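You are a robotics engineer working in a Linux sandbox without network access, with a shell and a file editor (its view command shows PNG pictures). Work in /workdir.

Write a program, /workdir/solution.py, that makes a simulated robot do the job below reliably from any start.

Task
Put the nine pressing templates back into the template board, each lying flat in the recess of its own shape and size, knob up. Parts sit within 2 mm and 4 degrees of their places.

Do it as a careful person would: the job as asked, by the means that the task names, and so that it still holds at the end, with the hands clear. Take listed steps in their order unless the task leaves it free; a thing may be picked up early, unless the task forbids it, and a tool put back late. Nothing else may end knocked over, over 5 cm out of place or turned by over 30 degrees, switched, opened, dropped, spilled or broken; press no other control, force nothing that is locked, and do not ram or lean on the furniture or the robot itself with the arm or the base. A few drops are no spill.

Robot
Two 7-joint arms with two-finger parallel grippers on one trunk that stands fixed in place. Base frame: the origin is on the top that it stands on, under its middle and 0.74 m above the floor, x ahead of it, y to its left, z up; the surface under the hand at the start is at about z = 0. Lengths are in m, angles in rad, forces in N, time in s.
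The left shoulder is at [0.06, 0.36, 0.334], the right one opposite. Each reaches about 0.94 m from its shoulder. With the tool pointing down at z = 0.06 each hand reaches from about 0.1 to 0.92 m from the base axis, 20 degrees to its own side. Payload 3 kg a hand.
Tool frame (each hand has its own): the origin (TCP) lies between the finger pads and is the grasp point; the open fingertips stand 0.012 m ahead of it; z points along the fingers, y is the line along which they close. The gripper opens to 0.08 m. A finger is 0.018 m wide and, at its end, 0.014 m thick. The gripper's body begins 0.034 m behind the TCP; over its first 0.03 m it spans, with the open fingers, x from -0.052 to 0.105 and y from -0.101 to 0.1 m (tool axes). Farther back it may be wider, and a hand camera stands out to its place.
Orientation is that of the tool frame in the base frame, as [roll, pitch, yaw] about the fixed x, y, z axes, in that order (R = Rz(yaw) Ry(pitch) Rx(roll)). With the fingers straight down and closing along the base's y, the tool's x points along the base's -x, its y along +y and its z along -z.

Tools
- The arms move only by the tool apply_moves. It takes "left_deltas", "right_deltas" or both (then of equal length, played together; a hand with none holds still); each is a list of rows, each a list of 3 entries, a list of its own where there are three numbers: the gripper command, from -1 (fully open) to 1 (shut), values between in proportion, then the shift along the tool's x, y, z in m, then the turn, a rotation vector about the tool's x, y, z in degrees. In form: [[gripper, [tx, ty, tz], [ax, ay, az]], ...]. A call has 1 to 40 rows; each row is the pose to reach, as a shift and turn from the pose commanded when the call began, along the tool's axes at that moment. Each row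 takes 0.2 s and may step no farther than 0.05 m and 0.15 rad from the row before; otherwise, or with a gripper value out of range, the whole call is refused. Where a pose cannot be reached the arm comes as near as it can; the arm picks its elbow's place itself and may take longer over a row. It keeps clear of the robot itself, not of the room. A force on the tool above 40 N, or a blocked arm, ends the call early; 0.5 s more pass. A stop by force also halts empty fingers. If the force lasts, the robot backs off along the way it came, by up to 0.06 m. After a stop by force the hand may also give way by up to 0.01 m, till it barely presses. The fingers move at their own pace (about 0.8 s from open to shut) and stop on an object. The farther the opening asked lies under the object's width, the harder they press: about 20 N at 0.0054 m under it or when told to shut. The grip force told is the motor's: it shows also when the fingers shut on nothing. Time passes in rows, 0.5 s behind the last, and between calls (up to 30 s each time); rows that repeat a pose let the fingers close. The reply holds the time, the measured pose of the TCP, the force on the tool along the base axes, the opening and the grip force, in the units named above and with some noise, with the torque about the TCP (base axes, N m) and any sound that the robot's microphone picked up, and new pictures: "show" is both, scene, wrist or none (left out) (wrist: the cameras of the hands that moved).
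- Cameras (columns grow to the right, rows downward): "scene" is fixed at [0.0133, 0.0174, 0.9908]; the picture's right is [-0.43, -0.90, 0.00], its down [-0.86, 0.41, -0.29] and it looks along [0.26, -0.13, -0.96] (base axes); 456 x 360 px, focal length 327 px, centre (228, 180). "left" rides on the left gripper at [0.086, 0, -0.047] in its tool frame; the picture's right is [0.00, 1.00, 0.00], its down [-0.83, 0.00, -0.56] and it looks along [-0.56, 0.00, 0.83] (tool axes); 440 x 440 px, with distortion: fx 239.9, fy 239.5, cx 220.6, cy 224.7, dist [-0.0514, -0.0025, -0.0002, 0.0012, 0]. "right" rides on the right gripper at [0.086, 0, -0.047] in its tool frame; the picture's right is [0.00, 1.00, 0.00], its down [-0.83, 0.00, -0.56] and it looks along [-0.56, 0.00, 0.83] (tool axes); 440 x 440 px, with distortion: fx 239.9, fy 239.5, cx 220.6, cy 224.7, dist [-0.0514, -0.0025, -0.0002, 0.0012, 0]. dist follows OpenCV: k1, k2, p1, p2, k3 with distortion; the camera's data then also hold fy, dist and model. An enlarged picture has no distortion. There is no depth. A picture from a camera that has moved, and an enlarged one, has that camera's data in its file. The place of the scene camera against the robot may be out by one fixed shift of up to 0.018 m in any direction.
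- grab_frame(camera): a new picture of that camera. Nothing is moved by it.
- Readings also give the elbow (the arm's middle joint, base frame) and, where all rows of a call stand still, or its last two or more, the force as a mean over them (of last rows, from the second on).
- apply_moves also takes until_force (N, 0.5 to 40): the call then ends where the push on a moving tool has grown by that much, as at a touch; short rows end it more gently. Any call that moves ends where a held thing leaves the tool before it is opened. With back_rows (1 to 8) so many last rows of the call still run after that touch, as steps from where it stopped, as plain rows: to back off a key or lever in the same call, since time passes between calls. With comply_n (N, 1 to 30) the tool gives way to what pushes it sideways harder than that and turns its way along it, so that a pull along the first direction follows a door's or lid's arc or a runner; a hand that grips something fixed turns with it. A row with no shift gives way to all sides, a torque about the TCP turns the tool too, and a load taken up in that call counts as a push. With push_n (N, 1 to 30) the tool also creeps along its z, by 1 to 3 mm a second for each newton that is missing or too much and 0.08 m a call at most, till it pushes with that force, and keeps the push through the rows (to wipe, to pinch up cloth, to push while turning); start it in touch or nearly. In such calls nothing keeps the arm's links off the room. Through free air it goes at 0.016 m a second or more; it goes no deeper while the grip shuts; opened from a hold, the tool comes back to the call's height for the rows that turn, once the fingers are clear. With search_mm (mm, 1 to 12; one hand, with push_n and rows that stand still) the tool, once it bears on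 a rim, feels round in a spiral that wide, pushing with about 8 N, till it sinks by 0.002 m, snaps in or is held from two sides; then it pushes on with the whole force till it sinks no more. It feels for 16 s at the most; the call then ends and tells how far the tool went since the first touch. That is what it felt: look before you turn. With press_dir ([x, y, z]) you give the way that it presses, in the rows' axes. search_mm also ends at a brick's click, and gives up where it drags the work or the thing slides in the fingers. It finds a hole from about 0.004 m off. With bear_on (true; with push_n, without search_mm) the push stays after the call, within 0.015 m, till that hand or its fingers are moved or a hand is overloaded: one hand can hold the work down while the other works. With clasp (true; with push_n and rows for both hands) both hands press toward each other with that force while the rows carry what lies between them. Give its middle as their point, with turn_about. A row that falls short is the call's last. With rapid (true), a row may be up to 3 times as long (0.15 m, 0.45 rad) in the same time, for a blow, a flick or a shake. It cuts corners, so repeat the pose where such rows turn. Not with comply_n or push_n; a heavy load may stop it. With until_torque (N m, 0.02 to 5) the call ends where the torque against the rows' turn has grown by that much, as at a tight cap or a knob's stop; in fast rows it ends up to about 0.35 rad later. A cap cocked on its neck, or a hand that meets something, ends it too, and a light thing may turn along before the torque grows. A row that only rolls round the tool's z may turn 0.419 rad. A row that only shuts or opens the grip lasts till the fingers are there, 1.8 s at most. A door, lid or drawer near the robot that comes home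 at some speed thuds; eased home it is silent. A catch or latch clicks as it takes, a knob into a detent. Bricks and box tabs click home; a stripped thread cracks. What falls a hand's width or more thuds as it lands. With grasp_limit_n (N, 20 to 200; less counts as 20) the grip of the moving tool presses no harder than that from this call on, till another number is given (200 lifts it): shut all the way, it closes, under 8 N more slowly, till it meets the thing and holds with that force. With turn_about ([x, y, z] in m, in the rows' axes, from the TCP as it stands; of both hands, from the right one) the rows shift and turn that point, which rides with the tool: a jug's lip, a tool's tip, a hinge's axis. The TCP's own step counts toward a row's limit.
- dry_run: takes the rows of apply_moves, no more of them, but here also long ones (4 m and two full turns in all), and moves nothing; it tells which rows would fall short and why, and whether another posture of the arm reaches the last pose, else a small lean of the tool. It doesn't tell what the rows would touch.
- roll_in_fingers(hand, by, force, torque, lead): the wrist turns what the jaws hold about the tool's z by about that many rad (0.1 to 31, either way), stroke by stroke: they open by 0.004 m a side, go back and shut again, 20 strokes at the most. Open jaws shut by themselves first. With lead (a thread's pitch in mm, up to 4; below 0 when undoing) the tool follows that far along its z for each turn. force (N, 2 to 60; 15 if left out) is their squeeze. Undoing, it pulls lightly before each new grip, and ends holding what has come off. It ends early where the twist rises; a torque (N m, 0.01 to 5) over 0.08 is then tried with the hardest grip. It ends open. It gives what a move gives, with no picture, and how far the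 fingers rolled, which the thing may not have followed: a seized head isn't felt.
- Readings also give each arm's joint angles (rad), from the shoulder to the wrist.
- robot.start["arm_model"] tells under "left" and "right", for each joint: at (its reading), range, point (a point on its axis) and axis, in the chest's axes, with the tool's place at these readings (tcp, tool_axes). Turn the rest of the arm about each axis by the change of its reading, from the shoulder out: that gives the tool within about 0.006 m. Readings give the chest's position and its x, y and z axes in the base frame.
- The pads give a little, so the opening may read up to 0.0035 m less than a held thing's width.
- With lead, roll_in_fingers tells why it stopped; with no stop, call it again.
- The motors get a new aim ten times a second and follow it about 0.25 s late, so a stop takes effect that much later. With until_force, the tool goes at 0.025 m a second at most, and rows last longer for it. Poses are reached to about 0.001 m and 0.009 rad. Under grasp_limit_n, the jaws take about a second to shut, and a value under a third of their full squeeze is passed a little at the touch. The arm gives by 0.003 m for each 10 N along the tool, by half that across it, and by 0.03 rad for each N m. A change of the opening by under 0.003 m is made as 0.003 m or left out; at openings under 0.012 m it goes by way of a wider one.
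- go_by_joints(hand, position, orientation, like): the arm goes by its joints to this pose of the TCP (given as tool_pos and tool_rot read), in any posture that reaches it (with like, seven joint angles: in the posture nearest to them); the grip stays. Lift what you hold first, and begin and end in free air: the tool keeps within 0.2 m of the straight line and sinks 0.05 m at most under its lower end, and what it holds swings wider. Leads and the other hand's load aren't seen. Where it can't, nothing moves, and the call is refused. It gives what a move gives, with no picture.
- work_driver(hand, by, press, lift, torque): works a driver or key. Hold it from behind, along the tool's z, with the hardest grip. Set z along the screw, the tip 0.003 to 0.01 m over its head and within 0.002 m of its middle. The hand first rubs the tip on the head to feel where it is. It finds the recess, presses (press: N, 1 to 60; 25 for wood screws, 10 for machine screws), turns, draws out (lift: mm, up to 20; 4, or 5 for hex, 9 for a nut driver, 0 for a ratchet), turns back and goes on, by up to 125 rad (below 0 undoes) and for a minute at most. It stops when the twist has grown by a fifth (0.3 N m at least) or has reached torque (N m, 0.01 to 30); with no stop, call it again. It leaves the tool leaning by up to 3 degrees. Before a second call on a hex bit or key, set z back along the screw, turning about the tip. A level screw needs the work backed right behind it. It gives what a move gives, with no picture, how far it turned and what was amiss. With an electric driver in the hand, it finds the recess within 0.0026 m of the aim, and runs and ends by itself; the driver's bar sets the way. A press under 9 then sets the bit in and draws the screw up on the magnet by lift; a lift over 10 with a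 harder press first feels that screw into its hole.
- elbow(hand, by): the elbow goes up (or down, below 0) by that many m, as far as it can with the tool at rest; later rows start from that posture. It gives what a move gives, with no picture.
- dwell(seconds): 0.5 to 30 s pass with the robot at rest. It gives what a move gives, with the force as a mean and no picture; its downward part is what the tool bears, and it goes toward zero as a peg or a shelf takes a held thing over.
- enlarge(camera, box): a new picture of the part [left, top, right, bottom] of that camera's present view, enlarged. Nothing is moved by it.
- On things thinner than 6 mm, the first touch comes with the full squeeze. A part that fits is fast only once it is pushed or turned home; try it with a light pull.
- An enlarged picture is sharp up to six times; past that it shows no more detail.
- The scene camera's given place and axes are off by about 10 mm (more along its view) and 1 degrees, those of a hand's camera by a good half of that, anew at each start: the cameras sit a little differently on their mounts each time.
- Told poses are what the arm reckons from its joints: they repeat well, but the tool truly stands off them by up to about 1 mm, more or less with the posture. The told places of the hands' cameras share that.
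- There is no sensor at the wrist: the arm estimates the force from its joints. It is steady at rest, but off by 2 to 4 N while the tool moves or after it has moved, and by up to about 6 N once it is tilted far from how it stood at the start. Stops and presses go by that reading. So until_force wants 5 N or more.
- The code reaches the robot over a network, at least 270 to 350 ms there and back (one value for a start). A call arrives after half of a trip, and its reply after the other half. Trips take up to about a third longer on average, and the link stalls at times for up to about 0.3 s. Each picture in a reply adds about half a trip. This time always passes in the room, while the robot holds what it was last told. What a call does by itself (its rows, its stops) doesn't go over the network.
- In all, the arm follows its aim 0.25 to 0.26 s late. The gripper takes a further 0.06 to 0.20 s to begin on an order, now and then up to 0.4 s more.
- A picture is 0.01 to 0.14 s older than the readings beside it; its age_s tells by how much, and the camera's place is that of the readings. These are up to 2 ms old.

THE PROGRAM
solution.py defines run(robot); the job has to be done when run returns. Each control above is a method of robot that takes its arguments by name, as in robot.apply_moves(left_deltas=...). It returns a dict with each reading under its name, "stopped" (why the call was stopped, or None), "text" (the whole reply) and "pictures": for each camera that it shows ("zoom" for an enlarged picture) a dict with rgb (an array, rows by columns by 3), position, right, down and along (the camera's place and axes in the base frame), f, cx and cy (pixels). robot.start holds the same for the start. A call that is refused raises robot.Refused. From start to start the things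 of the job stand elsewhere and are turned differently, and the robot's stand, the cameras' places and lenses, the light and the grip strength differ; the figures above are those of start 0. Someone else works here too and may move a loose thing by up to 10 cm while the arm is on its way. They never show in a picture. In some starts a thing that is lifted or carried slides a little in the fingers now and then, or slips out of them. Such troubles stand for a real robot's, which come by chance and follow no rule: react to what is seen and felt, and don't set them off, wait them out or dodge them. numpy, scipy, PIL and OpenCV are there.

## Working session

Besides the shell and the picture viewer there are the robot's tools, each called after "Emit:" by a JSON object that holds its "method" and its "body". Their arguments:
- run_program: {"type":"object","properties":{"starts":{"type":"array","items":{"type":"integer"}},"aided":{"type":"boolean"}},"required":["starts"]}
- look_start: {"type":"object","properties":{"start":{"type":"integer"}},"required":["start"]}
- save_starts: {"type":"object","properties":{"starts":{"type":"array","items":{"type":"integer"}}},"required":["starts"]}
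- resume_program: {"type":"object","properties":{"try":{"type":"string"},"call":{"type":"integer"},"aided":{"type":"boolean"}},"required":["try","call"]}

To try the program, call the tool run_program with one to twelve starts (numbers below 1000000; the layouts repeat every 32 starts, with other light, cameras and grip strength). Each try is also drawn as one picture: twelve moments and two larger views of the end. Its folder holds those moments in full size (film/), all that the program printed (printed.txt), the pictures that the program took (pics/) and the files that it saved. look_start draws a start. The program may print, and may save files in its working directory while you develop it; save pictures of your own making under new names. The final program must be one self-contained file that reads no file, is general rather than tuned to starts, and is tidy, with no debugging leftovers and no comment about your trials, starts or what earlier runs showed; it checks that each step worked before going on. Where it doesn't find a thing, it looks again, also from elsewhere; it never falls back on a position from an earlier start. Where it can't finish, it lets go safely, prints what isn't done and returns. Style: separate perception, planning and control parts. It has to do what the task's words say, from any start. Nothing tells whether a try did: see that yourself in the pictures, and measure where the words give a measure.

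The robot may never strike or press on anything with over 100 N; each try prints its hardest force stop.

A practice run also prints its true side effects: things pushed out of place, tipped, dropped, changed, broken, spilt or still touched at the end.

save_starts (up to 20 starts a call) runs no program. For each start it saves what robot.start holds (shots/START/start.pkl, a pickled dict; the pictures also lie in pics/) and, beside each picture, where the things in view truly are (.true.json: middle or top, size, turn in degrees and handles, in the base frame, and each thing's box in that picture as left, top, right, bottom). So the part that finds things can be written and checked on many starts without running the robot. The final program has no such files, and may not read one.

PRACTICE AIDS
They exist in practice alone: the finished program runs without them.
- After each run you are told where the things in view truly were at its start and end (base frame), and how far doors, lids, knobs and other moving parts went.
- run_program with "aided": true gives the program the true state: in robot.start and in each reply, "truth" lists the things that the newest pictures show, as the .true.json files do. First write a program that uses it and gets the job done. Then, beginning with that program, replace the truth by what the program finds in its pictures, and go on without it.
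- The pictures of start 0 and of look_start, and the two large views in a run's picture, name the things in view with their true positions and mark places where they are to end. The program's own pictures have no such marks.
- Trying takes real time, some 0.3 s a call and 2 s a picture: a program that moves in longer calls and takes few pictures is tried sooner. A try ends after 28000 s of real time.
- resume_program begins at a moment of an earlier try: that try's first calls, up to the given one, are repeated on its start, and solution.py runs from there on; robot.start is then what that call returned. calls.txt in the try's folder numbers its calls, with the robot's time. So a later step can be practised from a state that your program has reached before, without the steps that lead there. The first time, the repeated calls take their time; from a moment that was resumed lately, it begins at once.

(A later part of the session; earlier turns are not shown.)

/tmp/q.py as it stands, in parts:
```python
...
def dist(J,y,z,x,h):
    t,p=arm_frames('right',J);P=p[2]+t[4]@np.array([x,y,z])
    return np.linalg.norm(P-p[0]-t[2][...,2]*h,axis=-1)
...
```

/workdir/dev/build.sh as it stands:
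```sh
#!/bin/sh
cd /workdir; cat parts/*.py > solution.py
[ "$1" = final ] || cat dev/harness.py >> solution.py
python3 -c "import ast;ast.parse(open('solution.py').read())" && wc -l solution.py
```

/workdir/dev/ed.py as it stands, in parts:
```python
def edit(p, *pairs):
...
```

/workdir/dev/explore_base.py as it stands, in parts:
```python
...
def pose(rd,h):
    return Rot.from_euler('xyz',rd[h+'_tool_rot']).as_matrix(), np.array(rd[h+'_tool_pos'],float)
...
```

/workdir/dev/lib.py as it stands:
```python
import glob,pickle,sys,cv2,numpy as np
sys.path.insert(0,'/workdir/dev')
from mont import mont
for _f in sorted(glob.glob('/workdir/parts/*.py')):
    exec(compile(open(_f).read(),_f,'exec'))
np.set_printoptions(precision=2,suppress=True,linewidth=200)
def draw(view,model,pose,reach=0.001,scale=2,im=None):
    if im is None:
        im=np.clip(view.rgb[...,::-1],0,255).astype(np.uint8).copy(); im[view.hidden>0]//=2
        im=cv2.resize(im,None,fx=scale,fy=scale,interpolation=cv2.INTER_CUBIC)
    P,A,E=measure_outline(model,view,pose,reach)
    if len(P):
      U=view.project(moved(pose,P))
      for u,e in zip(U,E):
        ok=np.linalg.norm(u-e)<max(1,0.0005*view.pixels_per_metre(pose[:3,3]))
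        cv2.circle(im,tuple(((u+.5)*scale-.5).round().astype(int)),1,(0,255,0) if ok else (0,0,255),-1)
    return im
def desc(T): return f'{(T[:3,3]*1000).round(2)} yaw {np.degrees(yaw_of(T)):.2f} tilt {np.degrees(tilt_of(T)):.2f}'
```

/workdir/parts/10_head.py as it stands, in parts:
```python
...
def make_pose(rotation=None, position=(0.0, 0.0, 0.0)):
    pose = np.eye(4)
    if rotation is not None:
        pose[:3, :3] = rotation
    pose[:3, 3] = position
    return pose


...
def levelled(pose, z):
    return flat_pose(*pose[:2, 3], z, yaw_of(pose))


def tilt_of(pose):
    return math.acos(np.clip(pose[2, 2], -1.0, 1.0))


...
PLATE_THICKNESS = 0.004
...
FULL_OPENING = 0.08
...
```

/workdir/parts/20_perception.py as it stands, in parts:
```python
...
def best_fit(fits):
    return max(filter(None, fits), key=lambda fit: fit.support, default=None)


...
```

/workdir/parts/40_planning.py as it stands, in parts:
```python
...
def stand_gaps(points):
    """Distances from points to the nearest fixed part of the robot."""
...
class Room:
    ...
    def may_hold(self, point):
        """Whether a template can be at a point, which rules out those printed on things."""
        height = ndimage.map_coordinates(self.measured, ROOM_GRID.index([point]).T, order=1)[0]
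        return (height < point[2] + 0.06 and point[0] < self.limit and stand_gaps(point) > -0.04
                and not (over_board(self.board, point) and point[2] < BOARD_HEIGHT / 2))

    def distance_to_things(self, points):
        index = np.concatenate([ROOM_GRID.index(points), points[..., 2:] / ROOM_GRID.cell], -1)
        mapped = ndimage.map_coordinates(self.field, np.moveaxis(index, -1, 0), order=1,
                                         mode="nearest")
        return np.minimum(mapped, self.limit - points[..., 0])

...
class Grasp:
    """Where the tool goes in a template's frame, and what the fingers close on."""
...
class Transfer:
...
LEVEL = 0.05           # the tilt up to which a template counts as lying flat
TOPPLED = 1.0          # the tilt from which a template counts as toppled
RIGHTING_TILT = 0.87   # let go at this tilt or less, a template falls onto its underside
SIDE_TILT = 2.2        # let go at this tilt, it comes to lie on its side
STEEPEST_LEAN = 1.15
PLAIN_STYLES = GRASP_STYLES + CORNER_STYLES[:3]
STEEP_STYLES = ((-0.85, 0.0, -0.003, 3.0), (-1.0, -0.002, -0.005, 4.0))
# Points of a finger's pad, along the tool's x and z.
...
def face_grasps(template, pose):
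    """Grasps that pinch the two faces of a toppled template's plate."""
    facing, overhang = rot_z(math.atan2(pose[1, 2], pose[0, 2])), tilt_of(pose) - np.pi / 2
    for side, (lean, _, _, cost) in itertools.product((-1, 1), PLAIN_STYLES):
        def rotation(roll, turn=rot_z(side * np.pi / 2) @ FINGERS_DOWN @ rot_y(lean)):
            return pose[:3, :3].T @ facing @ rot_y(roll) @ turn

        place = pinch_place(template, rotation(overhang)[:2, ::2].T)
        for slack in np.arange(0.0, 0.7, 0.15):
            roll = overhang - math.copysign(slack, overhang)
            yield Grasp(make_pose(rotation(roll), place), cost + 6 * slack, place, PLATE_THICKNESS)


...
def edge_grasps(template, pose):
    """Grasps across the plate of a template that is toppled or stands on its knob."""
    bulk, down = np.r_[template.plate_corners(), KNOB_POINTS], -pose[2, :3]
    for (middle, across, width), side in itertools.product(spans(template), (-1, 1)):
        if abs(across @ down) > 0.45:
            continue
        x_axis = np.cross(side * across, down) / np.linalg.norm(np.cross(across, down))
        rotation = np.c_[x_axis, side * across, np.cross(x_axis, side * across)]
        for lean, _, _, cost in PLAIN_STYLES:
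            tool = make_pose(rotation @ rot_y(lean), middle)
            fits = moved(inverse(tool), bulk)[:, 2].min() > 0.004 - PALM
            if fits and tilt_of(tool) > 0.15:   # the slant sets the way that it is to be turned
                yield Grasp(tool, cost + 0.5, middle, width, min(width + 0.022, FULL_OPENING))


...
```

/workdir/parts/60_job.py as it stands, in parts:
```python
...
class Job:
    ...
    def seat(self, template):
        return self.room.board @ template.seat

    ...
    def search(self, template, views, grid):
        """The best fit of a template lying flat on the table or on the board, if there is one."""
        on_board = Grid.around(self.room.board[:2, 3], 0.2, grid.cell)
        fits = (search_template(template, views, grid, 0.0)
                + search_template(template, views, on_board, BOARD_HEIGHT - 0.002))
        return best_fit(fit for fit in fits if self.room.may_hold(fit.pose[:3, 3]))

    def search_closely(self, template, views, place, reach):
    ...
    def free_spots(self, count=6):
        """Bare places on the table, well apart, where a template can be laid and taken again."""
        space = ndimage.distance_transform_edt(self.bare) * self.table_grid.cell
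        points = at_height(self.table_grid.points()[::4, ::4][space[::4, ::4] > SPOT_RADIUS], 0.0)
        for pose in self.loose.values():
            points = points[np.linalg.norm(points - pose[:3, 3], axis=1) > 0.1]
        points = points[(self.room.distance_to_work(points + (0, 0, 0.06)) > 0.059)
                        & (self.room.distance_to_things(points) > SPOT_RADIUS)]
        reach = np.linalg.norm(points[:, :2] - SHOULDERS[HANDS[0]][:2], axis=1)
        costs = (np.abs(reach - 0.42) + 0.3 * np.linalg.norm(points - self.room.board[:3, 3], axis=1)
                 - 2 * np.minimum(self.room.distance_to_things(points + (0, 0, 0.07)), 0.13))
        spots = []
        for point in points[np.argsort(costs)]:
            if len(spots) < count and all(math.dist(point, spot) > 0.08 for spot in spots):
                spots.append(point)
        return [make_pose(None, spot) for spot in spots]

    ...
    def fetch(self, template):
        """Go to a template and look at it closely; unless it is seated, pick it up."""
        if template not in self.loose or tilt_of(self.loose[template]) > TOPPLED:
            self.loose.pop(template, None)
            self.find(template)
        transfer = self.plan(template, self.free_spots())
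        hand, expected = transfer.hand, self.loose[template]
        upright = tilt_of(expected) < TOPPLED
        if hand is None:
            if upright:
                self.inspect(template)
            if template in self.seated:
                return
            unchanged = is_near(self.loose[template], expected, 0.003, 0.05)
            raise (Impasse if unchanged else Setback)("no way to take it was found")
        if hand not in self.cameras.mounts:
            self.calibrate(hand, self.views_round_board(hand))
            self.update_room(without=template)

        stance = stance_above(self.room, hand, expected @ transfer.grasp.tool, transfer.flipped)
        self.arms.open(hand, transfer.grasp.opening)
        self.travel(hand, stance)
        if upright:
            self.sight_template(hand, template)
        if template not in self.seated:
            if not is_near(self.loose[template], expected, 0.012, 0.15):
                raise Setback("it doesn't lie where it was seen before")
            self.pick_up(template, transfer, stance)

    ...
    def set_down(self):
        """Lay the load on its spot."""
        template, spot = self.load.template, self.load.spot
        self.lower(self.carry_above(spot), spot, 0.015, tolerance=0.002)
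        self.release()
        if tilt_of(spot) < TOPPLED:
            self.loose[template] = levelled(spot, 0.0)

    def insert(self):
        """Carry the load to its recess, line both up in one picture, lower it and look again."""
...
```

```bash
cd /workdir && cat parts/25_fallen.py parts/30_survey.py; cat dev/sum.sh; cat dev/e40.py
```

```text
# ---------------------------------------------------------------------------
# Perception: a template that has fallen and may lie in any way
# ---------------------------------------------------------------------------

PALETTE = np.array([template.tint for template in TEMPLATES] + [WOOD_TINT])
ANY_TURNS = Rotation.random(8000, 0).as_matrix()
CONTRASTS = (0.65, 0.5)

Patch = namedtuple("Patch", "number place area")


def colour_patches(template, view, near, contrast):
    """A picture's patches of a template's colour, numbered from 1. `near` sets the scale.
    Pieces that hang together by way of a hidden part of that colour count as one."""
    colours, scale = view.colours(view.rgb), view.pixels_per_metre(near)
    nearest = cdist(colours[..., :2].reshape(-1, 2), PALETTE).argmin(1).reshape(view.hidden.shape)
    mask = ((nearest == TEMPLATES.index(template))
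            & (plate_evidence(template, colours, 1 / scale, contrast) > 0.3))
    mask = cv2.morphologyEx(mask.astype(np.uint8), cv2.MORPH_OPEN, disc(1 + int(0.001 * scale)))
    return ndimage.label(mask)[0] * (view.hidden == 0)


def likely_patches(patches, view):
    """The patches of a size that a plate may have."""
    found = []
    for number in np.flatnonzero(np.bincount(patches.ravel())[1:] >= 20) + 1:
        pixels = np.argwhere(patches == number)[:, ::-1]
        ray = view.rays(pixels.mean(0))
        place = view.position + ray * (BOARD_HEIGHT - view.position[2]) / min(ray[2], -0.1)
        scale = view.pixels_per_metre(place)
        if len(pixels) > 1.2e-4 * scale ** 2 and np.ptp(pixels, axis=0).max() < 0.12 * scale:
            found.append(Patch(number, place, len(pixels) / scale ** 2))
    return found


def plate_mask(template, view, point, contrast):
    """The pixels of a plate that lies at about a point; None if there are none."""
    patches = colour_patches(template, view, point, contrast)
    options = [(area * (0.06 - math.dist(place, point)), number)
               for number, place, area in likely_patches(patches, view)]
    return patches == max(options)[1] if options and max(options)[0] > 0 else None


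def bounding_planes(view, mask):
    """Planes (outward normal, offset) through the camera that touch what a mask shows."""
    pixels, directions = np.argwhere(mask)[:, ::-1], circle(1.0, 20)
    tips = pixels[(pixels @ directions.T).argmax(0)] + 0.5 * directions
    normals = np.c_[directions, ((view.centre - tips) * directions).sum(1) / view.focal]
    normals = normals @ view.pose[:3, :3].T / np.linalg.norm(normals, axis=1, keepdims=True)
    return np.c_[normals, normals @ view.position][view.shows(tips + 4 * directions)]


def agreement(template, pose, sightings):
    """The share that a plate and the masks of some (view, mask) have in common."""
    common, covered = 0, 1
    for view, mask in sightings:
        plate = view.silhouette([moved(pose, template.plate_corners())], 0.0) > view.hidden
        if TemplateModel.face_seen(view, pose):
            plate &= view.silhouette([moved(pose, KNOB_POINTS)], 0.0) == 0
        common, covered = common + (plate & mask).sum(), covered + (plate | mask).sum()
    return common / covered


def knob_vote(model, view, pose):
    """1 if a view shows something pale where the knob should be, -1 if not, 0 if it can't."""
    in_front = [] if model.face_seen(view, pose) else [moved(pose, model.template.plate_corners())]
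    head = view.median_colour(moved(pose, at_height(circle(0.003), KNOB_HEAD[2])),
                              view.silhouette(in_front, 0.001))
    plate = model.colour(view, pose)
    if head is None or plate is None:
        return 0
    lighter_by = 0.3 if model.template.is_black else -0.4
    return 1 if np.linalg.norm(head[:2]) < 0.2 and head[2] > plate[2] + lighter_by else -1


def silhouette_poses(template, sightings):
    """Different poses in which a plate may fill the masks of some (view, mask)."""
    planes = np.concatenate([bounding_planes(view, mask) for view, mask in sightings])
    normals, offsets, corners = planes[:, :3], planes[:, 3], template.plate_corners()

    def misfits(step, guess):
        return offsets - (moved(guess @ from_step(step), corners) @ normals.T).max(0)

    room = offsets - reduce(np.maximum, (ANY_TURNS @ corner @ normals.T for corner in corners))
    places = room @ np.linalg.pinv(normals).T
    errors = np.abs(room - places @ normals.T).mean(1)
    for _ in range(12 if len(planes) > 12 else 0):
        guess = make_pose(ANY_TURNS[errors.argmin()], places[errors.argmin()])
        errors[np.einsum("nij,ij->n", ANY_TURNS, guess[:3, :3]) > 1 + 2 * math.cos(0.45)] = np.inf
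        solution = least_squares(misfits, np.zeros(6), args=(guess,), loss="soft_l1", f_scale=5e-4,
                                 x_scale=(1, 1, 1, 40, 40, 40), gtol=None, max_nfev=30)
        yield guess @ from_step(solution.x)


def fit_fallen(template, views, point):
    """The fit of a template that lies in any way at about a point, in views from all sides."""
    model, bulk = TemplateModel(template), np.r_[template.plate_corners(), KNOB_POINTS]
    options = []
    for contrast in CONTRASTS if template.is_black else CONTRASTS[:1]:
        masks = [plate_mask(template, view, point, contrast) for view in views]
        sightings = [(view, mask) for view, mask in zip(views, masks) if mask is not None]
        for guess in silhouette_poses(template, sightings) if len(sightings) > 1 else ():
            if agreement(template, guess, sightings) < 0.25:
                continue
            fit = fit_pose(model, views, guess, FREE, WIDE_SEARCH)
            if fit.support > 0.53 and -0.003 < moved(fit.pose, bulk)[:, 2].min() < 0.07:
                knob = np.mean([knob_vote(model, view, fit.pose) for view in views])
                needs_a_prop = 0.9 < tilt_of(fit.pose) < np.pi / 2
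                options.append((fit.support + agreement(template, fit.pose, sightings)
                                + 0.3 * knob - 0.15 * needs_a_prop, fit))
    return max(options, key=lambda option: option[0])[1] if options else None


# ---------------------------------------------------------------------------
# Perception: a hand camera's mount
# ---------------------------------------------------------------------------

MOUNT_LEEWAY = np.array([0.006, 0.006, 0.006, 0.012, 0.012, 0.012])
ARM_NOISE = np.array([0.0004, 0.0004, 0.0004, 0.0012, 0.0012, 0.0012])


def calibrate_mount(sightings):
    """A camera's true pose in the frame that it is told to have, and the board's pose.
    `sightings` holds (view, free fit of the board in that view)."""
    seen = [(view.told_pose, inverse(fit.pose) @ view.pose, np.linalg.cholesky(fit.information).T)
            for view, fit in sightings]
    first = sightings[0][1].pose

    def unpack(values):
        mount = from_step(values[:6] * MOUNT_LEEWAY)
        board = flat_pose(*(first[:2, 3] + 0.1 * values[6:8]), BOARD_HEIGHT + 0.001 * values[8],
                          yaw_of(first) + values[9])
        return mount, board, values[10:].reshape(-1, 6) * ARM_NOISE

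    def errors(values):
        mount, board, slips = unpack(values)
        misfits = [weights @ to_step(camera @ inverse(told @ mount @ from_step(slip)) @ board)
                   for (told, camera, weights), slip in zip(seen, slips)]
        return np.concatenate(misfits + [values])

    solution = least_squares(errors, np.zeros(10 + 6 * len(seen)), loss="soft_l1", f_scale=2.0)
    return unpack(solution.x)[:2]


# ---------------------------------------------------------------------------
# Perception: the heights of the things around
# ---------------------------------------------------------------------------

ROOM_GRID = Grid.around((0.35, -0.1), (0.65, 1.0), 0.01)
UNSEEN_HEIGHT = 0.28


def near_shoulders(grid):
    return np.hypot(grid.points()[..., 0] - 0.06, np.abs(grid.points()[..., 1]) - 0.36) < 0.22


def plane_warp(view, partner, z):
    """The homography from one view's pixels to another's by way of a level plane."""
    pixels = np.array([(0, 0), (1, 0), (1, 1), (0, 1)]) * 100.0 + view.centre - 50
    rays = view.rays(pixels)
    points = view.position + rays * (z - view.position[2]) / rays[:, 2:]
    return cv2.getPerspectiveTransform(pixels.astype(np.float32),
                                       partner.project(points).astype(np.float32))


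def stereo_heights(view, partners):
    """For each pixel the height at which it best matches nearby views; nan where that is unsure."""
    def window(values):
        return cv2.blur(values, (7, 7))

    def shades(source):
        return np.log(source.rgb.mean(2) + 20.0) - 4.5

    def blocked(source):
        return cv2.dilate(np.pad(source.hidden[1:-1, 1:-1], 1, constant_values=1), np.ones((9, 9)))

    def warped(image, warp, outside):
        return cv2.warpPerspective(image, warp, tuple(view.size), borderValue=outside,
                                   flags=cv2.INTER_LINEAR | cv2.WARP_INVERSE_MAP)

    own = shades(view)
    mean = window(own)
    contrast = np.sqrt(np.maximum(window(own * own) - mean * mean, 1e-5))
    others = [(partner, shades(partner), blocked(partner)) for partner in partners]
    nearness = np.linspace(1 / 1.5, 1 / 0.13, 120)
    scores = np.empty((len(nearness),) + own.shape, np.float32)
    for score, z in zip(scores, view.position[2] - 1 / nearness):
        score[:] = 1.0
        for partner, image, unusable in others:
            warp = plane_warp(view, partner, z)
            other = warped(image, warp, 0.0)
            other_mean = window(other)
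            other_contrast = np.sqrt(np.maximum(window(other * other) - other_mean ** 2, 1e-5))
            match = ((window(own * other) - mean * other_mean)
                     / (0.5 * (contrast ** 2 + other_contrast ** 2)))
            np.minimum(score, np.where(warped(unusable, warp, 1), -1.0, match), out=score)

    best = scores.argmax(0).clip(1, len(nearness) - 2)[None]
    before, top, after = (np.take_along_axis(scores, best + k, 0)[0] for k in (-1, 0, 1))
    steps = best[0] + np.clip(0.5 * (after - before) / np.maximum(2 * top - before - after, 1e-6),
                              -1, 1)
    for k in range(-4, 5):
        np.put_along_axis(scores, (best + k).clip(0, len(nearness) - 1), -1.0, 0)
    sure = ((top > 0.7) & (1 - scores.max(0) > 2.0 * (1 - top) + 0.03) & (contrast > 0.025)
            & (np.minimum(before, after) > 0) & (blocked(view) == 0))
    steps = np.where(sure, 8 * steps, -1).astype(np.int16)
    steps = cv2.filterSpeckles(steps, -1, 40, 8)[0]
    heights = view.position[2] - 1 / np.interp(steps / 8, np.arange(len(nearness)), nearness)
    return np.where(steps >= 0, heights, np.nan)


def map_heights(stereo_views, is_known):
    """Measured and suspected heights on ROOM_GRID from (view, its stereo heights). `is_known`
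    tells the points that belong to things modelled otherwise. Stereo misses plain faces, so
    slanted ones are continued; what no view shows is suspected to be high."""
    measured = np.zeros(ROOM_GRID.shape, np.float32)
    seen = near_shoulders(ROOM_GRID)
    ground = np.dstack([ROOM_GRID.points(), np.zeros(ROOM_GRID.shape)])
    for view, heights in stereo_views:
        pixels = np.argwhere(np.nan_to_num(heights) > 0.02)
        rays = view.rays(pixels[:, ::-1].astype(float))
        depths = (heights[tuple(pixels.T)] - view.position[2]) / rays[:, 2]
        points = view.position + rays * depths[:, None]
        index = np.round(ROOM_GRID.index(points)).astype(int)
        keep = ((index >= 0) & (index < ROOM_GRID.shape)).all(1) & ~is_known(points)
        counts, tops = np.zeros(ROOM_GRID.shape), np.zeros_like(measured)
        np.add.at(counts, tuple(index[keep].T), 1)
        np.maximum.at(tops, tuple(index[keep].T), points[keep, 2])
        measured = np.maximum(measured, tops * (counts >= 4))
        tall = np.zeros_like(view.hidden)
        tall[tuple(pixels[keep & (points[:, 2] > 0.04)].T)] = 1
        seen |= view.shows(view.project(ground), cv2.morphologyEx(tall, cv2.MORPH_CLOSE, disc(20)))

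    patches, _ = ndimage.label(measured > 0, np.ones((3, 3)))
    measured[np.bincount(patches.ravel())[patches] < 4] = 0.0
    measured = cv2.morphologyEx(measured, cv2.MORPH_CLOSE, disc(2))
    unseen = cv2.morphologyEx((~seen & (measured == 0)).astype(np.uint8), cv2.MORPH_OPEN, disc(4))
    slopes = find_slopes(measured)
    widest = max(slopes, key=lambda slope: slope[1].sum())[0] if slopes else 0.0
    return (np.max([measured] + [heights * span for heights, span in slopes], 0),
            np.maximum(unseen * UNSEEN_HEIGHT, widest))


def steep_plane(places, tops):
    """The steep plane z = (x, y, 1) . plane that most cells lie on, and which of them do."""
    picks = np.random.default_rng(0).integers(len(tops), size=(400, 3))
    planes = (np.linalg.pinv(places[picks]) @ tops[picks, None])[..., 0]
    steepness = np.hypot(planes[:, 0], planes[:, 1])
    on = (np.abs(planes @ places.T - tops) < 0.014) & ((steepness > 0.9) & (steepness < 3))[:, None]
    on = on[on.sum(1).argmax()]
    return np.linalg.lstsq(places[on], tops[on], rcond=None)[0], on


def find_slopes(heights):
    """For each large slanted face: the heights of its plane, and the strip that it is seen in."""
    cells = np.dstack([ROOM_GRID.points(), np.ones(ROOM_GRID.shape)])
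    patches, count = ndimage.label(heights > 0.03)
    slopes = []
    for patch in (patches == label for label in range(1, count + 1)):
        if patch.sum() < 25 or heights[patch].max() < 0.09:
            continue
        plane, on = steep_plane(cells[patch], heights[patch])
        face = cells[patch][on]
        if on.sum() < 20 or np.ptp(face @ plane) < 0.05 or face[:, 0].mean() * plane[0] < 0:
            continue
        sideways = cells[..., :2] @ (-plane[1], plane[0]) / np.hypot(*plane[:2])
        strips = np.round((sideways - sideways.min()) / ROOM_GRID.cell).astype(int)
        on_plane = (heights > 0.02) & (np.abs(cells @ plane - heights) < 0.014)
        seen = np.bincount(strips[on_plane], minlength=strips.max() + 1) >= 2
        runs = ndimage.label(ndimage.binary_closing(seen, np.ones(7)))[0][strips]
        slopes.append((np.clip(cells @ plane, 0.0, UNSEEN_HEIGHT),
                       np.isin(runs, runs[patch][on]) & (runs > 0)))
    return slopes


def map_bare_table(views, grid, samples):
    """Which cells of a grid look like the table does at some sample points."""
    colours, shown = zip(*(view.from_above(grid, 0.0) for view in views))
    masked = np.ma.masked_array(colours, ~np.array(shown)[..., None].repeat(3, -1))
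    colours = np.ma.median(masked, 0).filled(0.0)
    index = np.round(grid.index(samples)).astype(int).clip(0, np.array(grid.shape) - 1)
    table = np.median(colours[tuple(index.T)], 0)
    lightness = colours[..., 2].astype(np.float32)
    smooth = cv2.morphologyEx(lightness, cv2.MORPH_GRADIENT, disc(1)) < 0.15
    return (smooth & (np.linalg.norm(colours[..., :2] - table[:2], axis=-1) < 0.06)
            & (np.abs(lightness - table[2]) < 0.6))
#!/bin/sh
# summary of runs: sh dev/sum.sh 017
cd /workdir
for d in runs/$1_start*; do echo "== $d: $(grep -c 'in its recess' $d/notes.txt) seated, $(tail -1 $d/notes.txt | cut -c1-90)"; grep -E '##|REFUSED|DRY|Traceback|Error|spot \[|None \(|False|posture off' $d/notes.txt | grep -vE 'in its recess|spot None|All templates' | cut -c1-${2:-150}; done
RNG = np.random.default_rng(1)

class Dropper(Job):
    dropped = set()
    def insert(self):
        load = self.load
        if load.template in self.dropped or load.template not in TEMPLATES[6:]:
            return super().insert()
        self.dropped.add(load.template); self.update_room()
        spots = self.free_spots()
        for _ in range(400):
            if RNG.random() < 0.25: p = moved(self.room.board, np.r_[RNG.uniform(-1, 1, 2) * (0.1, 0.08), 0.0]) + (0, 0, 0.015)
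            else: p = spots[RNG.integers(len(spots))][:3, 3]
            R = rot_z(RNG.uniform(0, 6.3)) @ FINGERS_DOWN
            pose = make_pose(R @ rot_y(1.15), p + (0, 0, 0.11)); end = make_pose(R @ rot_y(RNG.uniform(1.45, 1.6)), p + (0, 0, 0.085))
            st = stance_at(self.room, load.hand, pose)
            if st.cost < 4:
                q = postures(load.hand, end)
                if len(q):
                    q = q[np.abs(q - st.joints).max(1).argmin()]
                    if np.abs(q - st.joints).max() < 0.6 and np.isfinite(self.room.costs(load.hand, q[None])[0]): break
        else:
            return super().insert()
        self.travel(load.hand, st)
        self.arms.swing(load.hand, q)
        note('TEST DROP', load.template.name, desc(self.held_pose()))
        self.arms.open(load.hand); self.arms.rest()
        self.load = None
        self.arms.swing(load.hand, st.joints)
        raise Setback('test drop')
def _run(robot):
    global RNG
    RNG = np.random.default_rng(int(robot.start['left_tool_pos'][0] * 1e4))
    job = Dropper(robot)
    try: job.run()
    except Setback as s: print('Stopped early', s)
    finally: job.finish()
```

```bash
cd /workdir && cat dev/e33.py; cat dev/rp.py; cat dev/e31.py; grep -nE "placket" runs/021_start17/notes.txt | cut -c1-230 | head -70
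```

```text
from t8 import *
from scipy.spatial import ConvexHull
def rests(t):
    P=np.r_[t.plate_corners(),KNOB_POINTS];h=ConvexHull(P);out=[]
    for eq,sx in zip(h.equations,h.simplices):
        n=eq[:3]
        if 0.05<n[2] and not any(n@o>0.98 for o in out):
            on=P[np.abs(P@n+eq[3])<3e-4];
            if (on[:,2]<0.005).sum()>=2 or n[2]>0.999: out.append(n)
    for n in out:
        R=turn_toward(n+(1e-4,0,0),(0,0,-1.));yield make_pose(R,(0,0,-(P@R.T)[:,2].min()))
if __name__=='__main__':
  rng=np.random.default_rng(0)
  for i in map(int,sys.argv[1:]):
    r,poses=truth_room(i);spots=[flat_pose(*q[:2,3],0,0) for u,q in poses.items()][:6]
    for t in TEMPLATES:
        for p in [p for p in rests(t) if tilt_of(p)>3][:1]*2 if len(sys.argv)>2 else list(rests(t))[:9]:
            ob=rng.random()<0.4
            q=list(poses.values())[rng.integers(len(poses))][:2,3];pose=flat_pose(*q,0,rng.uniform(0,6.3))@p;r.knobs=np.zeros((0,3))
            if ob:
                r.knobs=np.array([moved(r.board@o.seat,(0,0,0.016)) for o in TEMPLATES if o is not t and rng.random()<0.6]+[(9,9,9)])
                for _ in range(99):
                    pose=r.board@flat_pose(*rng.uniform(-1,1,2)*(0.11,0.09),0,rng.uniform(0,6.3))@p
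                    P=np.r_[at_height(np.r_[t.outline,border_samples(t.outline,0.005)[0],t.outline*0.5],0),KNOB_POINTS]
                    if cdist(moved(pose,P)[:,:2],r.knobs[:,:2]).min()>0.01: break
            t0=time.time();tr=plan_rescue(r,t,pose,spots)
            if tr.hand is None: print(t.name[:8].ljust(8),f'{np.degrees(tilt_of(pose)):.0f} NONE',pose[:3,3],ob);continue
            g=tr.grasp;tool=pose@g.tool
            print(t.name[:8].ljust(8),f'{np.degrees(tilt_of(pose)):.0f} {"B" if ob else " "} cost {tr.cost:.1f} {tr.hand} w{g.width*1000:.0f} tooltilt {180-np.degrees(tilt_of(tool)):.0f} z {tool[2,3]*1000:.0f} rel tilt {np.degrees(tilt_of(tr.spot)):.0f} hand {180-np.degrees(tilt_of(tr.spot@inverse(g.grip()))):.0f} fall {moved(tr.spot,np.r_[t.plate_corners(),KNOB_POINTS])[:,2].min()*1000:.0f} {time.time()-t0:.1f}s')
from lib import *
TN={t.name:t for t in TEMPLATES}
class Run:
    def __init__(s,n):
        n,_,k=str(n).partition("_");s.dir=glob.glob(f"/workdir/runs/{int(n):03d}_start{k or chr(42)}")[0];d=pickle.load(open(s.dir+'/log.pkl','rb'));s.log,s.events,s.pics,s.start=d['log'],d['events'],d['pics'],d['start']
    def view(s,i):
        p,png,a=s.pics[i];v=View(dict(p,rgb=cv2.imdecode(png,1)),*a);v.id=i;return v
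    def thaw(s,x):
        if isinstance(x,tuple) and x and isinstance(x[0],str):
            if x[0]=='view':
                v=s.view(x[1]);v.pose,v.grey=x[2],x[3];v.hidden=np.unpackbits(x[4])[:v.hidden.size].reshape(v.hidden.shape);return v
            if x[0]=='template': return TN[x[1]]
            if x[0]=='fit': return Fit(*x[1:])
            if x[0]=='grid': return Grid(*x[1:])
        if isinstance(x,(list,tuple)): return [s.thaw(v) for v in x]
        return x
    def ev(s,name): return [(s.thaw(a),s.thaw(r),T) for n,a,r,T in s.events if n==name]
def sdesc(T):
    s=to_step(T); return f'{(s[:3]*1000).round(1)} {np.degrees(s[3:]).round(1)}'
def label(im,t,y=16):
    cv2.putText(im,t,(3,y),0,0.55,(0,0,0),3);cv2.putText(im,t,(3,y),0,0.55,(0,255,255),1);return im
def crop(im,v,pt,half,scale=2,size=400):
    c=v.project(pt)*scale;r=half*v.pixels_per_metre(pt)*scale;k=size/2/r
    return cv2.warpAffine(im,np.array([[k,0,size/2-k*c[0]],[0,k,size/2-k*c[1]]]),(size,size),flags=cv2.INTER_AREA)
def hmap(H,T=None,k=5):
    im=cv2.applyColorMap(np.clip(H/0.28*255,0,255).astype(np.uint8),cv2.COLORMAP_TURBO);im[H==0]=200
    im=cv2.resize(im,None,fx=k,fy=k,interpolation=cv2.INTER_NEAREST)
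    for n,t in (T or {}).items():
        c=np.array([[1,1],[1,-1],[-1,-1],[-1,1]])*np.array(t['size'][:2])/2@rot_z(np.radians(t['yaw']))[:2,:2].T+t['centre'][:2]
        cv2.polylines(im,[((ROOM_GRID.index(c)[:,::-1]+.5)*k).astype(int)],True,(0,0,0))
    return np.ascontiguousarray(im[::-1,::-1])[k*15:-k*15,k*15:-k*5]
from rp import *
class Off(Job):
    def __init__(s,R):
        a=[a for n,a,r,T in R.events if n=='survey'][0]
        loose,board,bare,grid,mounts,greys=R.thaw(a)
        s.R=R;s.cameras=Cameras(None);s.cameras.mounts=dict(mounts);s.cameras.greys=dict(greys)
        s.hands=[k['camera'] for n,k,r in R.log if n in('enlarge','grab_frame')]
        for (ss,),r,T in R.ev('calibrate_mount'):
            h=s.hands[ss[0][0].id];s.cameras.mounts[h]=r[0];s.cameras.greys[h]=ss[-1][0].grey if h=='left' else s.cameras.greys[h]
        for (t,views,g,*_),r,T in R.ev('refit_template'): s.cameras.greys[s.hands[views[0].id]]=views[0].grey
        s.room=Room();s.room.board=board;s.room.limit=board[0,3]+WORK_DEPTH;H=[r for n,a,r,T in R.events if n=='heights'][-1];s.room.set_heights(H*(H!=UNSEEN_HEIGHT),H)
        s.bare,s.table_grid,s.loose,s.seated=bare,grid,dict(loose),set()
    def V(s,i): return s.cameras.adjusted(s.hands[i],s.R.view(i))
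if __name__=='__main__':
    J=Off(Run('18_24'));t=TN['cuff'];pose=flat_pose(0.3135,0.0243,0.0005,np.radians(-176));ims=[];print(J.cameras.greys)
    for i in (137,150,151,159,160,161,162,163,164):
        v=J.V(i)
        if i in(137,150,159): print(i,np.round(J.clues(t,v,np.r_[v.position[:2],0]),3).tolist())
        f=J.search_closely(t,[v],pose[:3,3],0.09);print(i,f and (desc(f.pose),f.support))
        e=plate_evidence(t,v.colours(v.rgb),1/v.pixels_per_metre(pose[:3,3]))
        ims.append(crop(cv2.cvtColor((e*255).astype(np.uint8),cv2.COLOR_GRAY2BGR),v,pose[:3,3],0.12 if i in (137,150,159) else 0.06,scale=1,size=300))
    for ids in ((138,139,140,141),(151,152,153,154),(160,161,162,163)):
        vs=[J.V(i) for i in ids];f=J.search_closely(t,vs,pose[:3,3],0.09);print(ids,f and (desc(f.pose),f.support))
    cv2.imwrite('../view/a.png',mont(ims,3))
10:[120s c69 p21] search placket [ 113.8 -102.6    0.8] y-82.3 t0.4 0.98 (4.2s)
127:[679s c351 p70] plan placket 3.3 left flip 0 lean 0.00 spot None (3.3s)
128:[688s c354 p71] refit_template placket sup 1.00 n102 [ 112.9 -103.1    0.6] y-82.1 t0.0 TRUE [ 114. -104.   12.] y-82.0 t0 (0.1s)
129:[699s c361 p72] fit_grip placket sup 0.59 n40 change [0.1 0.  0.5] [-0.1 -0.1  0.1] w0.0146 (0.2s)
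130:[707s c364 p72] TEST DROP placket [234.1  41.3  85.2] y-32.2 t91.1
131:[712s c367 p72] ## placket: test drop
132:[717s c371 p73] search placket None None (2.8s)
133:[717s c371 p73] clues placket [[0.226, -0.014, 0.019]] TRUE [234. -19.  10.] y-100.0 t104 (2.9s)
134:[724s c374 p74] search placket None None (5.4s)
135:[742s c383 p77] fit_fallen placket 4 views sup 0.83 n336 [223.4 -16.2  13.3] y-100.7 t105.5 (2.3s)
136:[742s c383 p77] examine placket at [ 0.23 -0.01  0.02] -> [223.4 -16.2  13.3] y-100.7 t105.5 TRUE [234. -19.  10.] y-100.0 t104 (29.4s)
137:[742s c383 p77] plan_rescue placket 3.4 right tool [233.9   8.5  26.2] y-96.9 t159.0 grasp [-26.18 -14.09   2.  ] w4 o38 -> [172.5  73.1  22.5] y129.1 t49.8 (1.8s)
138:[742s c383 p77] plan placket 3.4 right flip 0 lean 1.57 spot [172.5  73.1  22.5] y129.1 t49.8 (1.8s)
140:[780s c398 p77] plan placket 0.8 right flip 0 lean 0.00 spot None (1.0s)
141:[790s c402 p78] refit_template placket None (0.1s)
142:[792s c404 p79] search placket None None (0.3s)
143:[792s c404 p79] ## placket: it isn't seen where it was
144:[797s c407 p80] search placket None None (1.4s)
145:[797s c407 p80] clues placket [[0.157, 0.065, 0.019]] TRUE [148.  64.  10.] y122.0 t104 (1.5s)
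146:[805s c410 p81] search placket None None (0.3s)
147:[820s c419 p84] fit_fallen placket 4 views sup 0.86 n350 [158.9  68.8  13.3] y122.1 t104.7 (2.2s)
148:[820s c419 p84] examine placket at [0.16 0.07 0.02] -> [158.9  68.8  13.3] y122.1 t104.7 TRUE [148.  64.  10.] y122.0 t104 (16.9s)
149:[820s c419 p84] plan_rescue placket 5.4 right tool [142.4  85.5  24.9] y-66.0 t148.1 grasp [ 22.99 -12.31   2.  ] w4 o38 -> [212.5 -16.9  21.5] y100.1 t49.8 (1.4s)
150:[820s c419 p84] plan placket 5.4 right flip 0 lean 1.57 spot [212.5 -16.9  21.5] y100.1 t49.8 (1.4s)
152:[820s c419 p84] ## placket: no route was found
153:[831s c422 p85] search placket None None (1.2s)
154:[831s c422 p85] clues placket [[0.158, 0.067, 0.019]] TRUE [148.  64.  10.] y122.0 t104 (1.3s)
155:[836s c425 p86] search placket None None (0.3s)
156:[851s c434 p89] fit_fallen placket 4 views sup 0.83 n338 [158.7  68.9  13. ] y122.0 t103.9 (2.5s)
157:[851s c434 p89] examine placket at [0.16 0.07 0.02] -> [158.7  68.9  13. ] y122.0 t103.9 TRUE [148.  64.  10.] y122.0 t104 (17.2s)
158:[851s c434 p89] plan_rescue placket 5.6 right tool [142.6  86.4  22.8] y-59.5 t164.7 grasp [ 23.44 -10.32   2.  ] w4 o38 -> [212.5 -16.9  25.5] y110.3 t49.8 (1.9s)
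159:[851s c434 p89] plan placket 5.6 right flip 0 lean 1.72 spot [212.5 -16.9  25.5] y110.3 t49.8 (1.9s)
175:[873s c449 p89] ## placket: no route was found
176:[878s c452 p90] search placket None None (1.3s)
177:[878s c452 p90] clues placket [[0.157, 0.066, 0.019]] TRUE [148.  64.  10.] y122.0 t104 (1.4s)
178:[883s c455 p91] search placket None None (0.3s)
179:[898s c464 p94] fit_fallen placket 4 views sup 0.83 n340 [158.7  69.   12.8] y122.0 t103.7 (2.4s)
180:[898s c464 p94] examine placket at [0.16 0.07 0.02] -> [158.7  69.   12.8] y122.0 t103.7 TRUE [148.  64.  10.] y122.0 t104 (18.3s)
181:[898s c464 p94] plan_rescue placket 6.1 right tool [142.6  86.4  22.6] y-59.5 t164.8 grasp [ 23.44 -10.32   2.  ] w4 o38 -> [212.5 -16.9  25.5] y110.3 t49.8 (1.6s)
182:[898s c464 p94] plan placket 6.1 right flip 0 lean 1.72 spot [212.5 -16.9  25.5] y110.3 t49.8 (1.6s)
184:[936s c479 p94] plan placket 0.7 right flip 0 lean 0.00 spot None (0.9s)
185:[940s c482 p95] refit_template placket None (0.1s)
186:[943s c484 p96] search placket [206.6 -19.8  22.4] y125.5 t0.9 0.66 (0.9s)
187:[943s c484 p96] refit_template placket sup 0.68 n68 [201.2 -25.1  13.8] y130.6 t12.1 TRUE [192. -31.  10.] y125.0 t104 (0.0s)
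188:[943s c484 p96] ## placket: it doesn't lie where it was seen before
189:[943s c484 p96] plan placket 0.7 right flip 0 lean 0.00 spot None (0.5s)
190:[948s c487 p97] refit_template placket None (0.1s)
191:[950s c489 p98] search placket None None (1.5s)
192:[950s c489 p98] ## placket: it isn't seen where it was
193:[958s c492 p99] search placket None None (3.8s)
194:[958s c492 p99] clues placket [[0.2, -0.029, 0.019]] TRUE [192. -31.  10.] y125.0 t104 (3.8s)
195:[965s c495 p100] search placket None None (1.3s)
196:[981s c504 p103] fit_fallen placket 4 views sup 0.82 n332 [201.9 -25.4  13.3] y124.7 t105.0 (2.3s)
197:[981s c504 p103] examine placket at [ 0.2  -0.03  0.02] -> [201.9 -25.4  13.3] y124.7 t105.0 TRUE [192. -31.  10.] y125.0 t104 (20.8s)
198:[981s c504 p103] plan_rescue placket 4.2 left tool [212.2 -50.2  26.2] y128.4 t159.4 grasp [-26.15 -14.15   2.  ] w4 o38 -> [332.5  63.1  22.5] y99.0 t49.8 (1.2s)
199:[981s c504 p103] plan placket 4.2 left flip 0 lean 1.57 spot [332.5  63.1  22.5] y99.0 t49.8 (1.2s)
201:[1018s c520 p103] plan placket 0.6 right flip 0 lean 0.00 spot None (0.9s)
202:[1030s c526 p104] refit_template placket sup 0.79 n80 [326.8  66.4   8. ] y97.6 t40.4 TRUE [315.  67.  10.] y99.0 t104 (0.3s)
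203:[1032s c528 p105] search placket [489.4 -35.3  17.5] y-89.1 t0.2 0.65 (6.7s)
204:[1032s c528 p105] refit_template placket sup 0.70 n61 [478.6 -34.   24.7] y-91.2 t10.1 TRUE [315.  67.  10.] y99.0 t104 (0.1s)
205:[1032s c528 p105] ## placket: it doesn't lie where it was seen before
250:[1225s c624 p121] plan placket 0.7 right flip 0 lean 0.00 spot None (0.5s)
251:[1232s c628 p122] refit_template placket sup 0.90 n94 [322.8  66.   11.5] y98.2 t74.6 TRUE [315.  67.  10.] y99.0 t104 (0.2s)
252:[1232s c628 p122] ## placket: it doesn't lie where it was seen before
253:[1236s c631 p123] search placket None None (2.5s)
254:[1236s c631 p123] clues placket [[0.325, 0.065, 0.019]] TRUE [315.  67.  10.] y99.0 t104 (2.5s)
255:[1242s c634 p124] search placket None None (4.3s)
256:[1260s c643 p127] fit_fallen placket 4 views sup 0.84 n342 [327.   66.9  13.4] y98.4 t103.8 (1.9s)
257:[1260s c643 p127] examine placket at [0.33 0.07 0.02] -> [327.   66.9  13.4] y98.4 t103.8 TRUE [315.  67.  10.] y99.0 t104 (26.5s)
258:[1260s c643 p127] plan_rescue placket 1.4 right tool [305.7  63.7  16.2] y-171.5 t157.1 grasp [-0.02 -7.94 20.28] w16 o38 -> [222.5  23.1   5.1] y120.1 t24.9 (1.2s)
```

```bash
cd /workdir && cp -r parts parts_021 && cat dev/ed.py && cat > /tmp/e.py <<'EOF'
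import sys; sys.path.insert(0,'dev')
from ed import edit
edit('parts/40_planning.py',
 ("STEEPEST_LEAN = 1.15\n", "STEEPEST_LEAN = 1.15\nPLATE_GRASP_COST = 2.0   # a template held by its plate may topple again as it is let go\n"),
 ("            yield Grasp(make_pose(rotation(roll), place), cost + 6 * slack, place, PLATE_THICKNESS)\n",
  "            yield Grasp(make_pose(rotation(roll), place), PLATE_GRASP_COST + cost + 6 * slack,\n                        place, PLATE_THICKNESS)\n"),
 ("                yield Grasp(tool, cost + 0.5, middle, width, min(width + 0.022, FULL_OPENING))\n",
  "                yield Grasp(tool, PLATE_GRASP_COST + cost + 0.5, middle, width,\n                            min(width + 0.022, FULL_OPENING))\n"),
)
edit('parts/60_job.py',
 ("""        return best_fit(fit for fit in fits if self.room.may_hold(fit.pose[:3, 3]))
""", """        taken = [self.seat(other)[:2, 3] for other in self.seated]
        return best_fit(fit for fit in fits if self.room.may_hold(fit.pose[:3, 3])
                        and all(math.dist(fit.pose[:2, 3], place) > 0.015 for place in taken))
"""),
 ("""        costs = (np.abs(reach - 0.42) + 0.3 * np.linalg.norm(points - self.room.board[:3, 3], axis=1)
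                 - 2 * np.minimum(self.room.distance_to_things(points + (0, 0, 0.07)), 0.13))
""", """        above = points + (0.0, 0.0, 0.07)
        elbowroom = np.minimum(self.room.distance_to_things(above), stand_gaps(above) - 0.1)
        costs = (np.abs(reach - 0.42) - 2 * np.minimum(elbowroom, 0.13)
                 + 0.3 * np.linalg.norm(points - self.room.board[:3, 3], axis=1))
"""),
 ("""        if template not in self.loose or tilt_of(self.loose[template]) > TOPPLED:
""", """        if template not in self.loose or tilt_of(self.loose[template]) > STEEP:
"""),
 ("""        if tilt_of(spot) < TOPPLED:
            self.loose[template] = levelled(spot, 0.0)
""", """        if tilt_of(spot) < STEEP:
            self.loose[template] = levelled(spot, 0.0)
"""),
)
edit('parts/40_planning.py',
 ("TOPPLED = 1.0 ", "STEEP = 0.5            # from this tilt on it takes views from all sides to tell how it lies\nTOPPLED = 1.0 "))
EOF
python3 /tmp/e.py && sh dev/build.sh
```

```text
def edit(p, *pairs):
    p='/workdir/'+p;s=open(p).read()
    for a,b in pairs:
        if isinstance(a,tuple):
            i=s.index(a[0]); j=s.index(a[1],i) if a[1] else len(s); s=s[:i]+b+s[j:]
        else:
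            assert s.count(a)==1,(p,a,s.count(a)); s=s.replace(a,b)
    open(p,'w').write(s)
2643 solution.py
```

```bash
cd /workdir && cat > /tmp/e.py <<'EOF'
import sys; sys.path.insert(0,'dev')
from ed import edit
edit('parts/60_job.py', ("        upright = tilt_of(expected) < TOPPLED\n", "        upright = tilt_of(expected) < STEEP\n"))
EOF
python3 /tmp/e.py && sh dev/build.sh
```

```text
2643 solution.py
```

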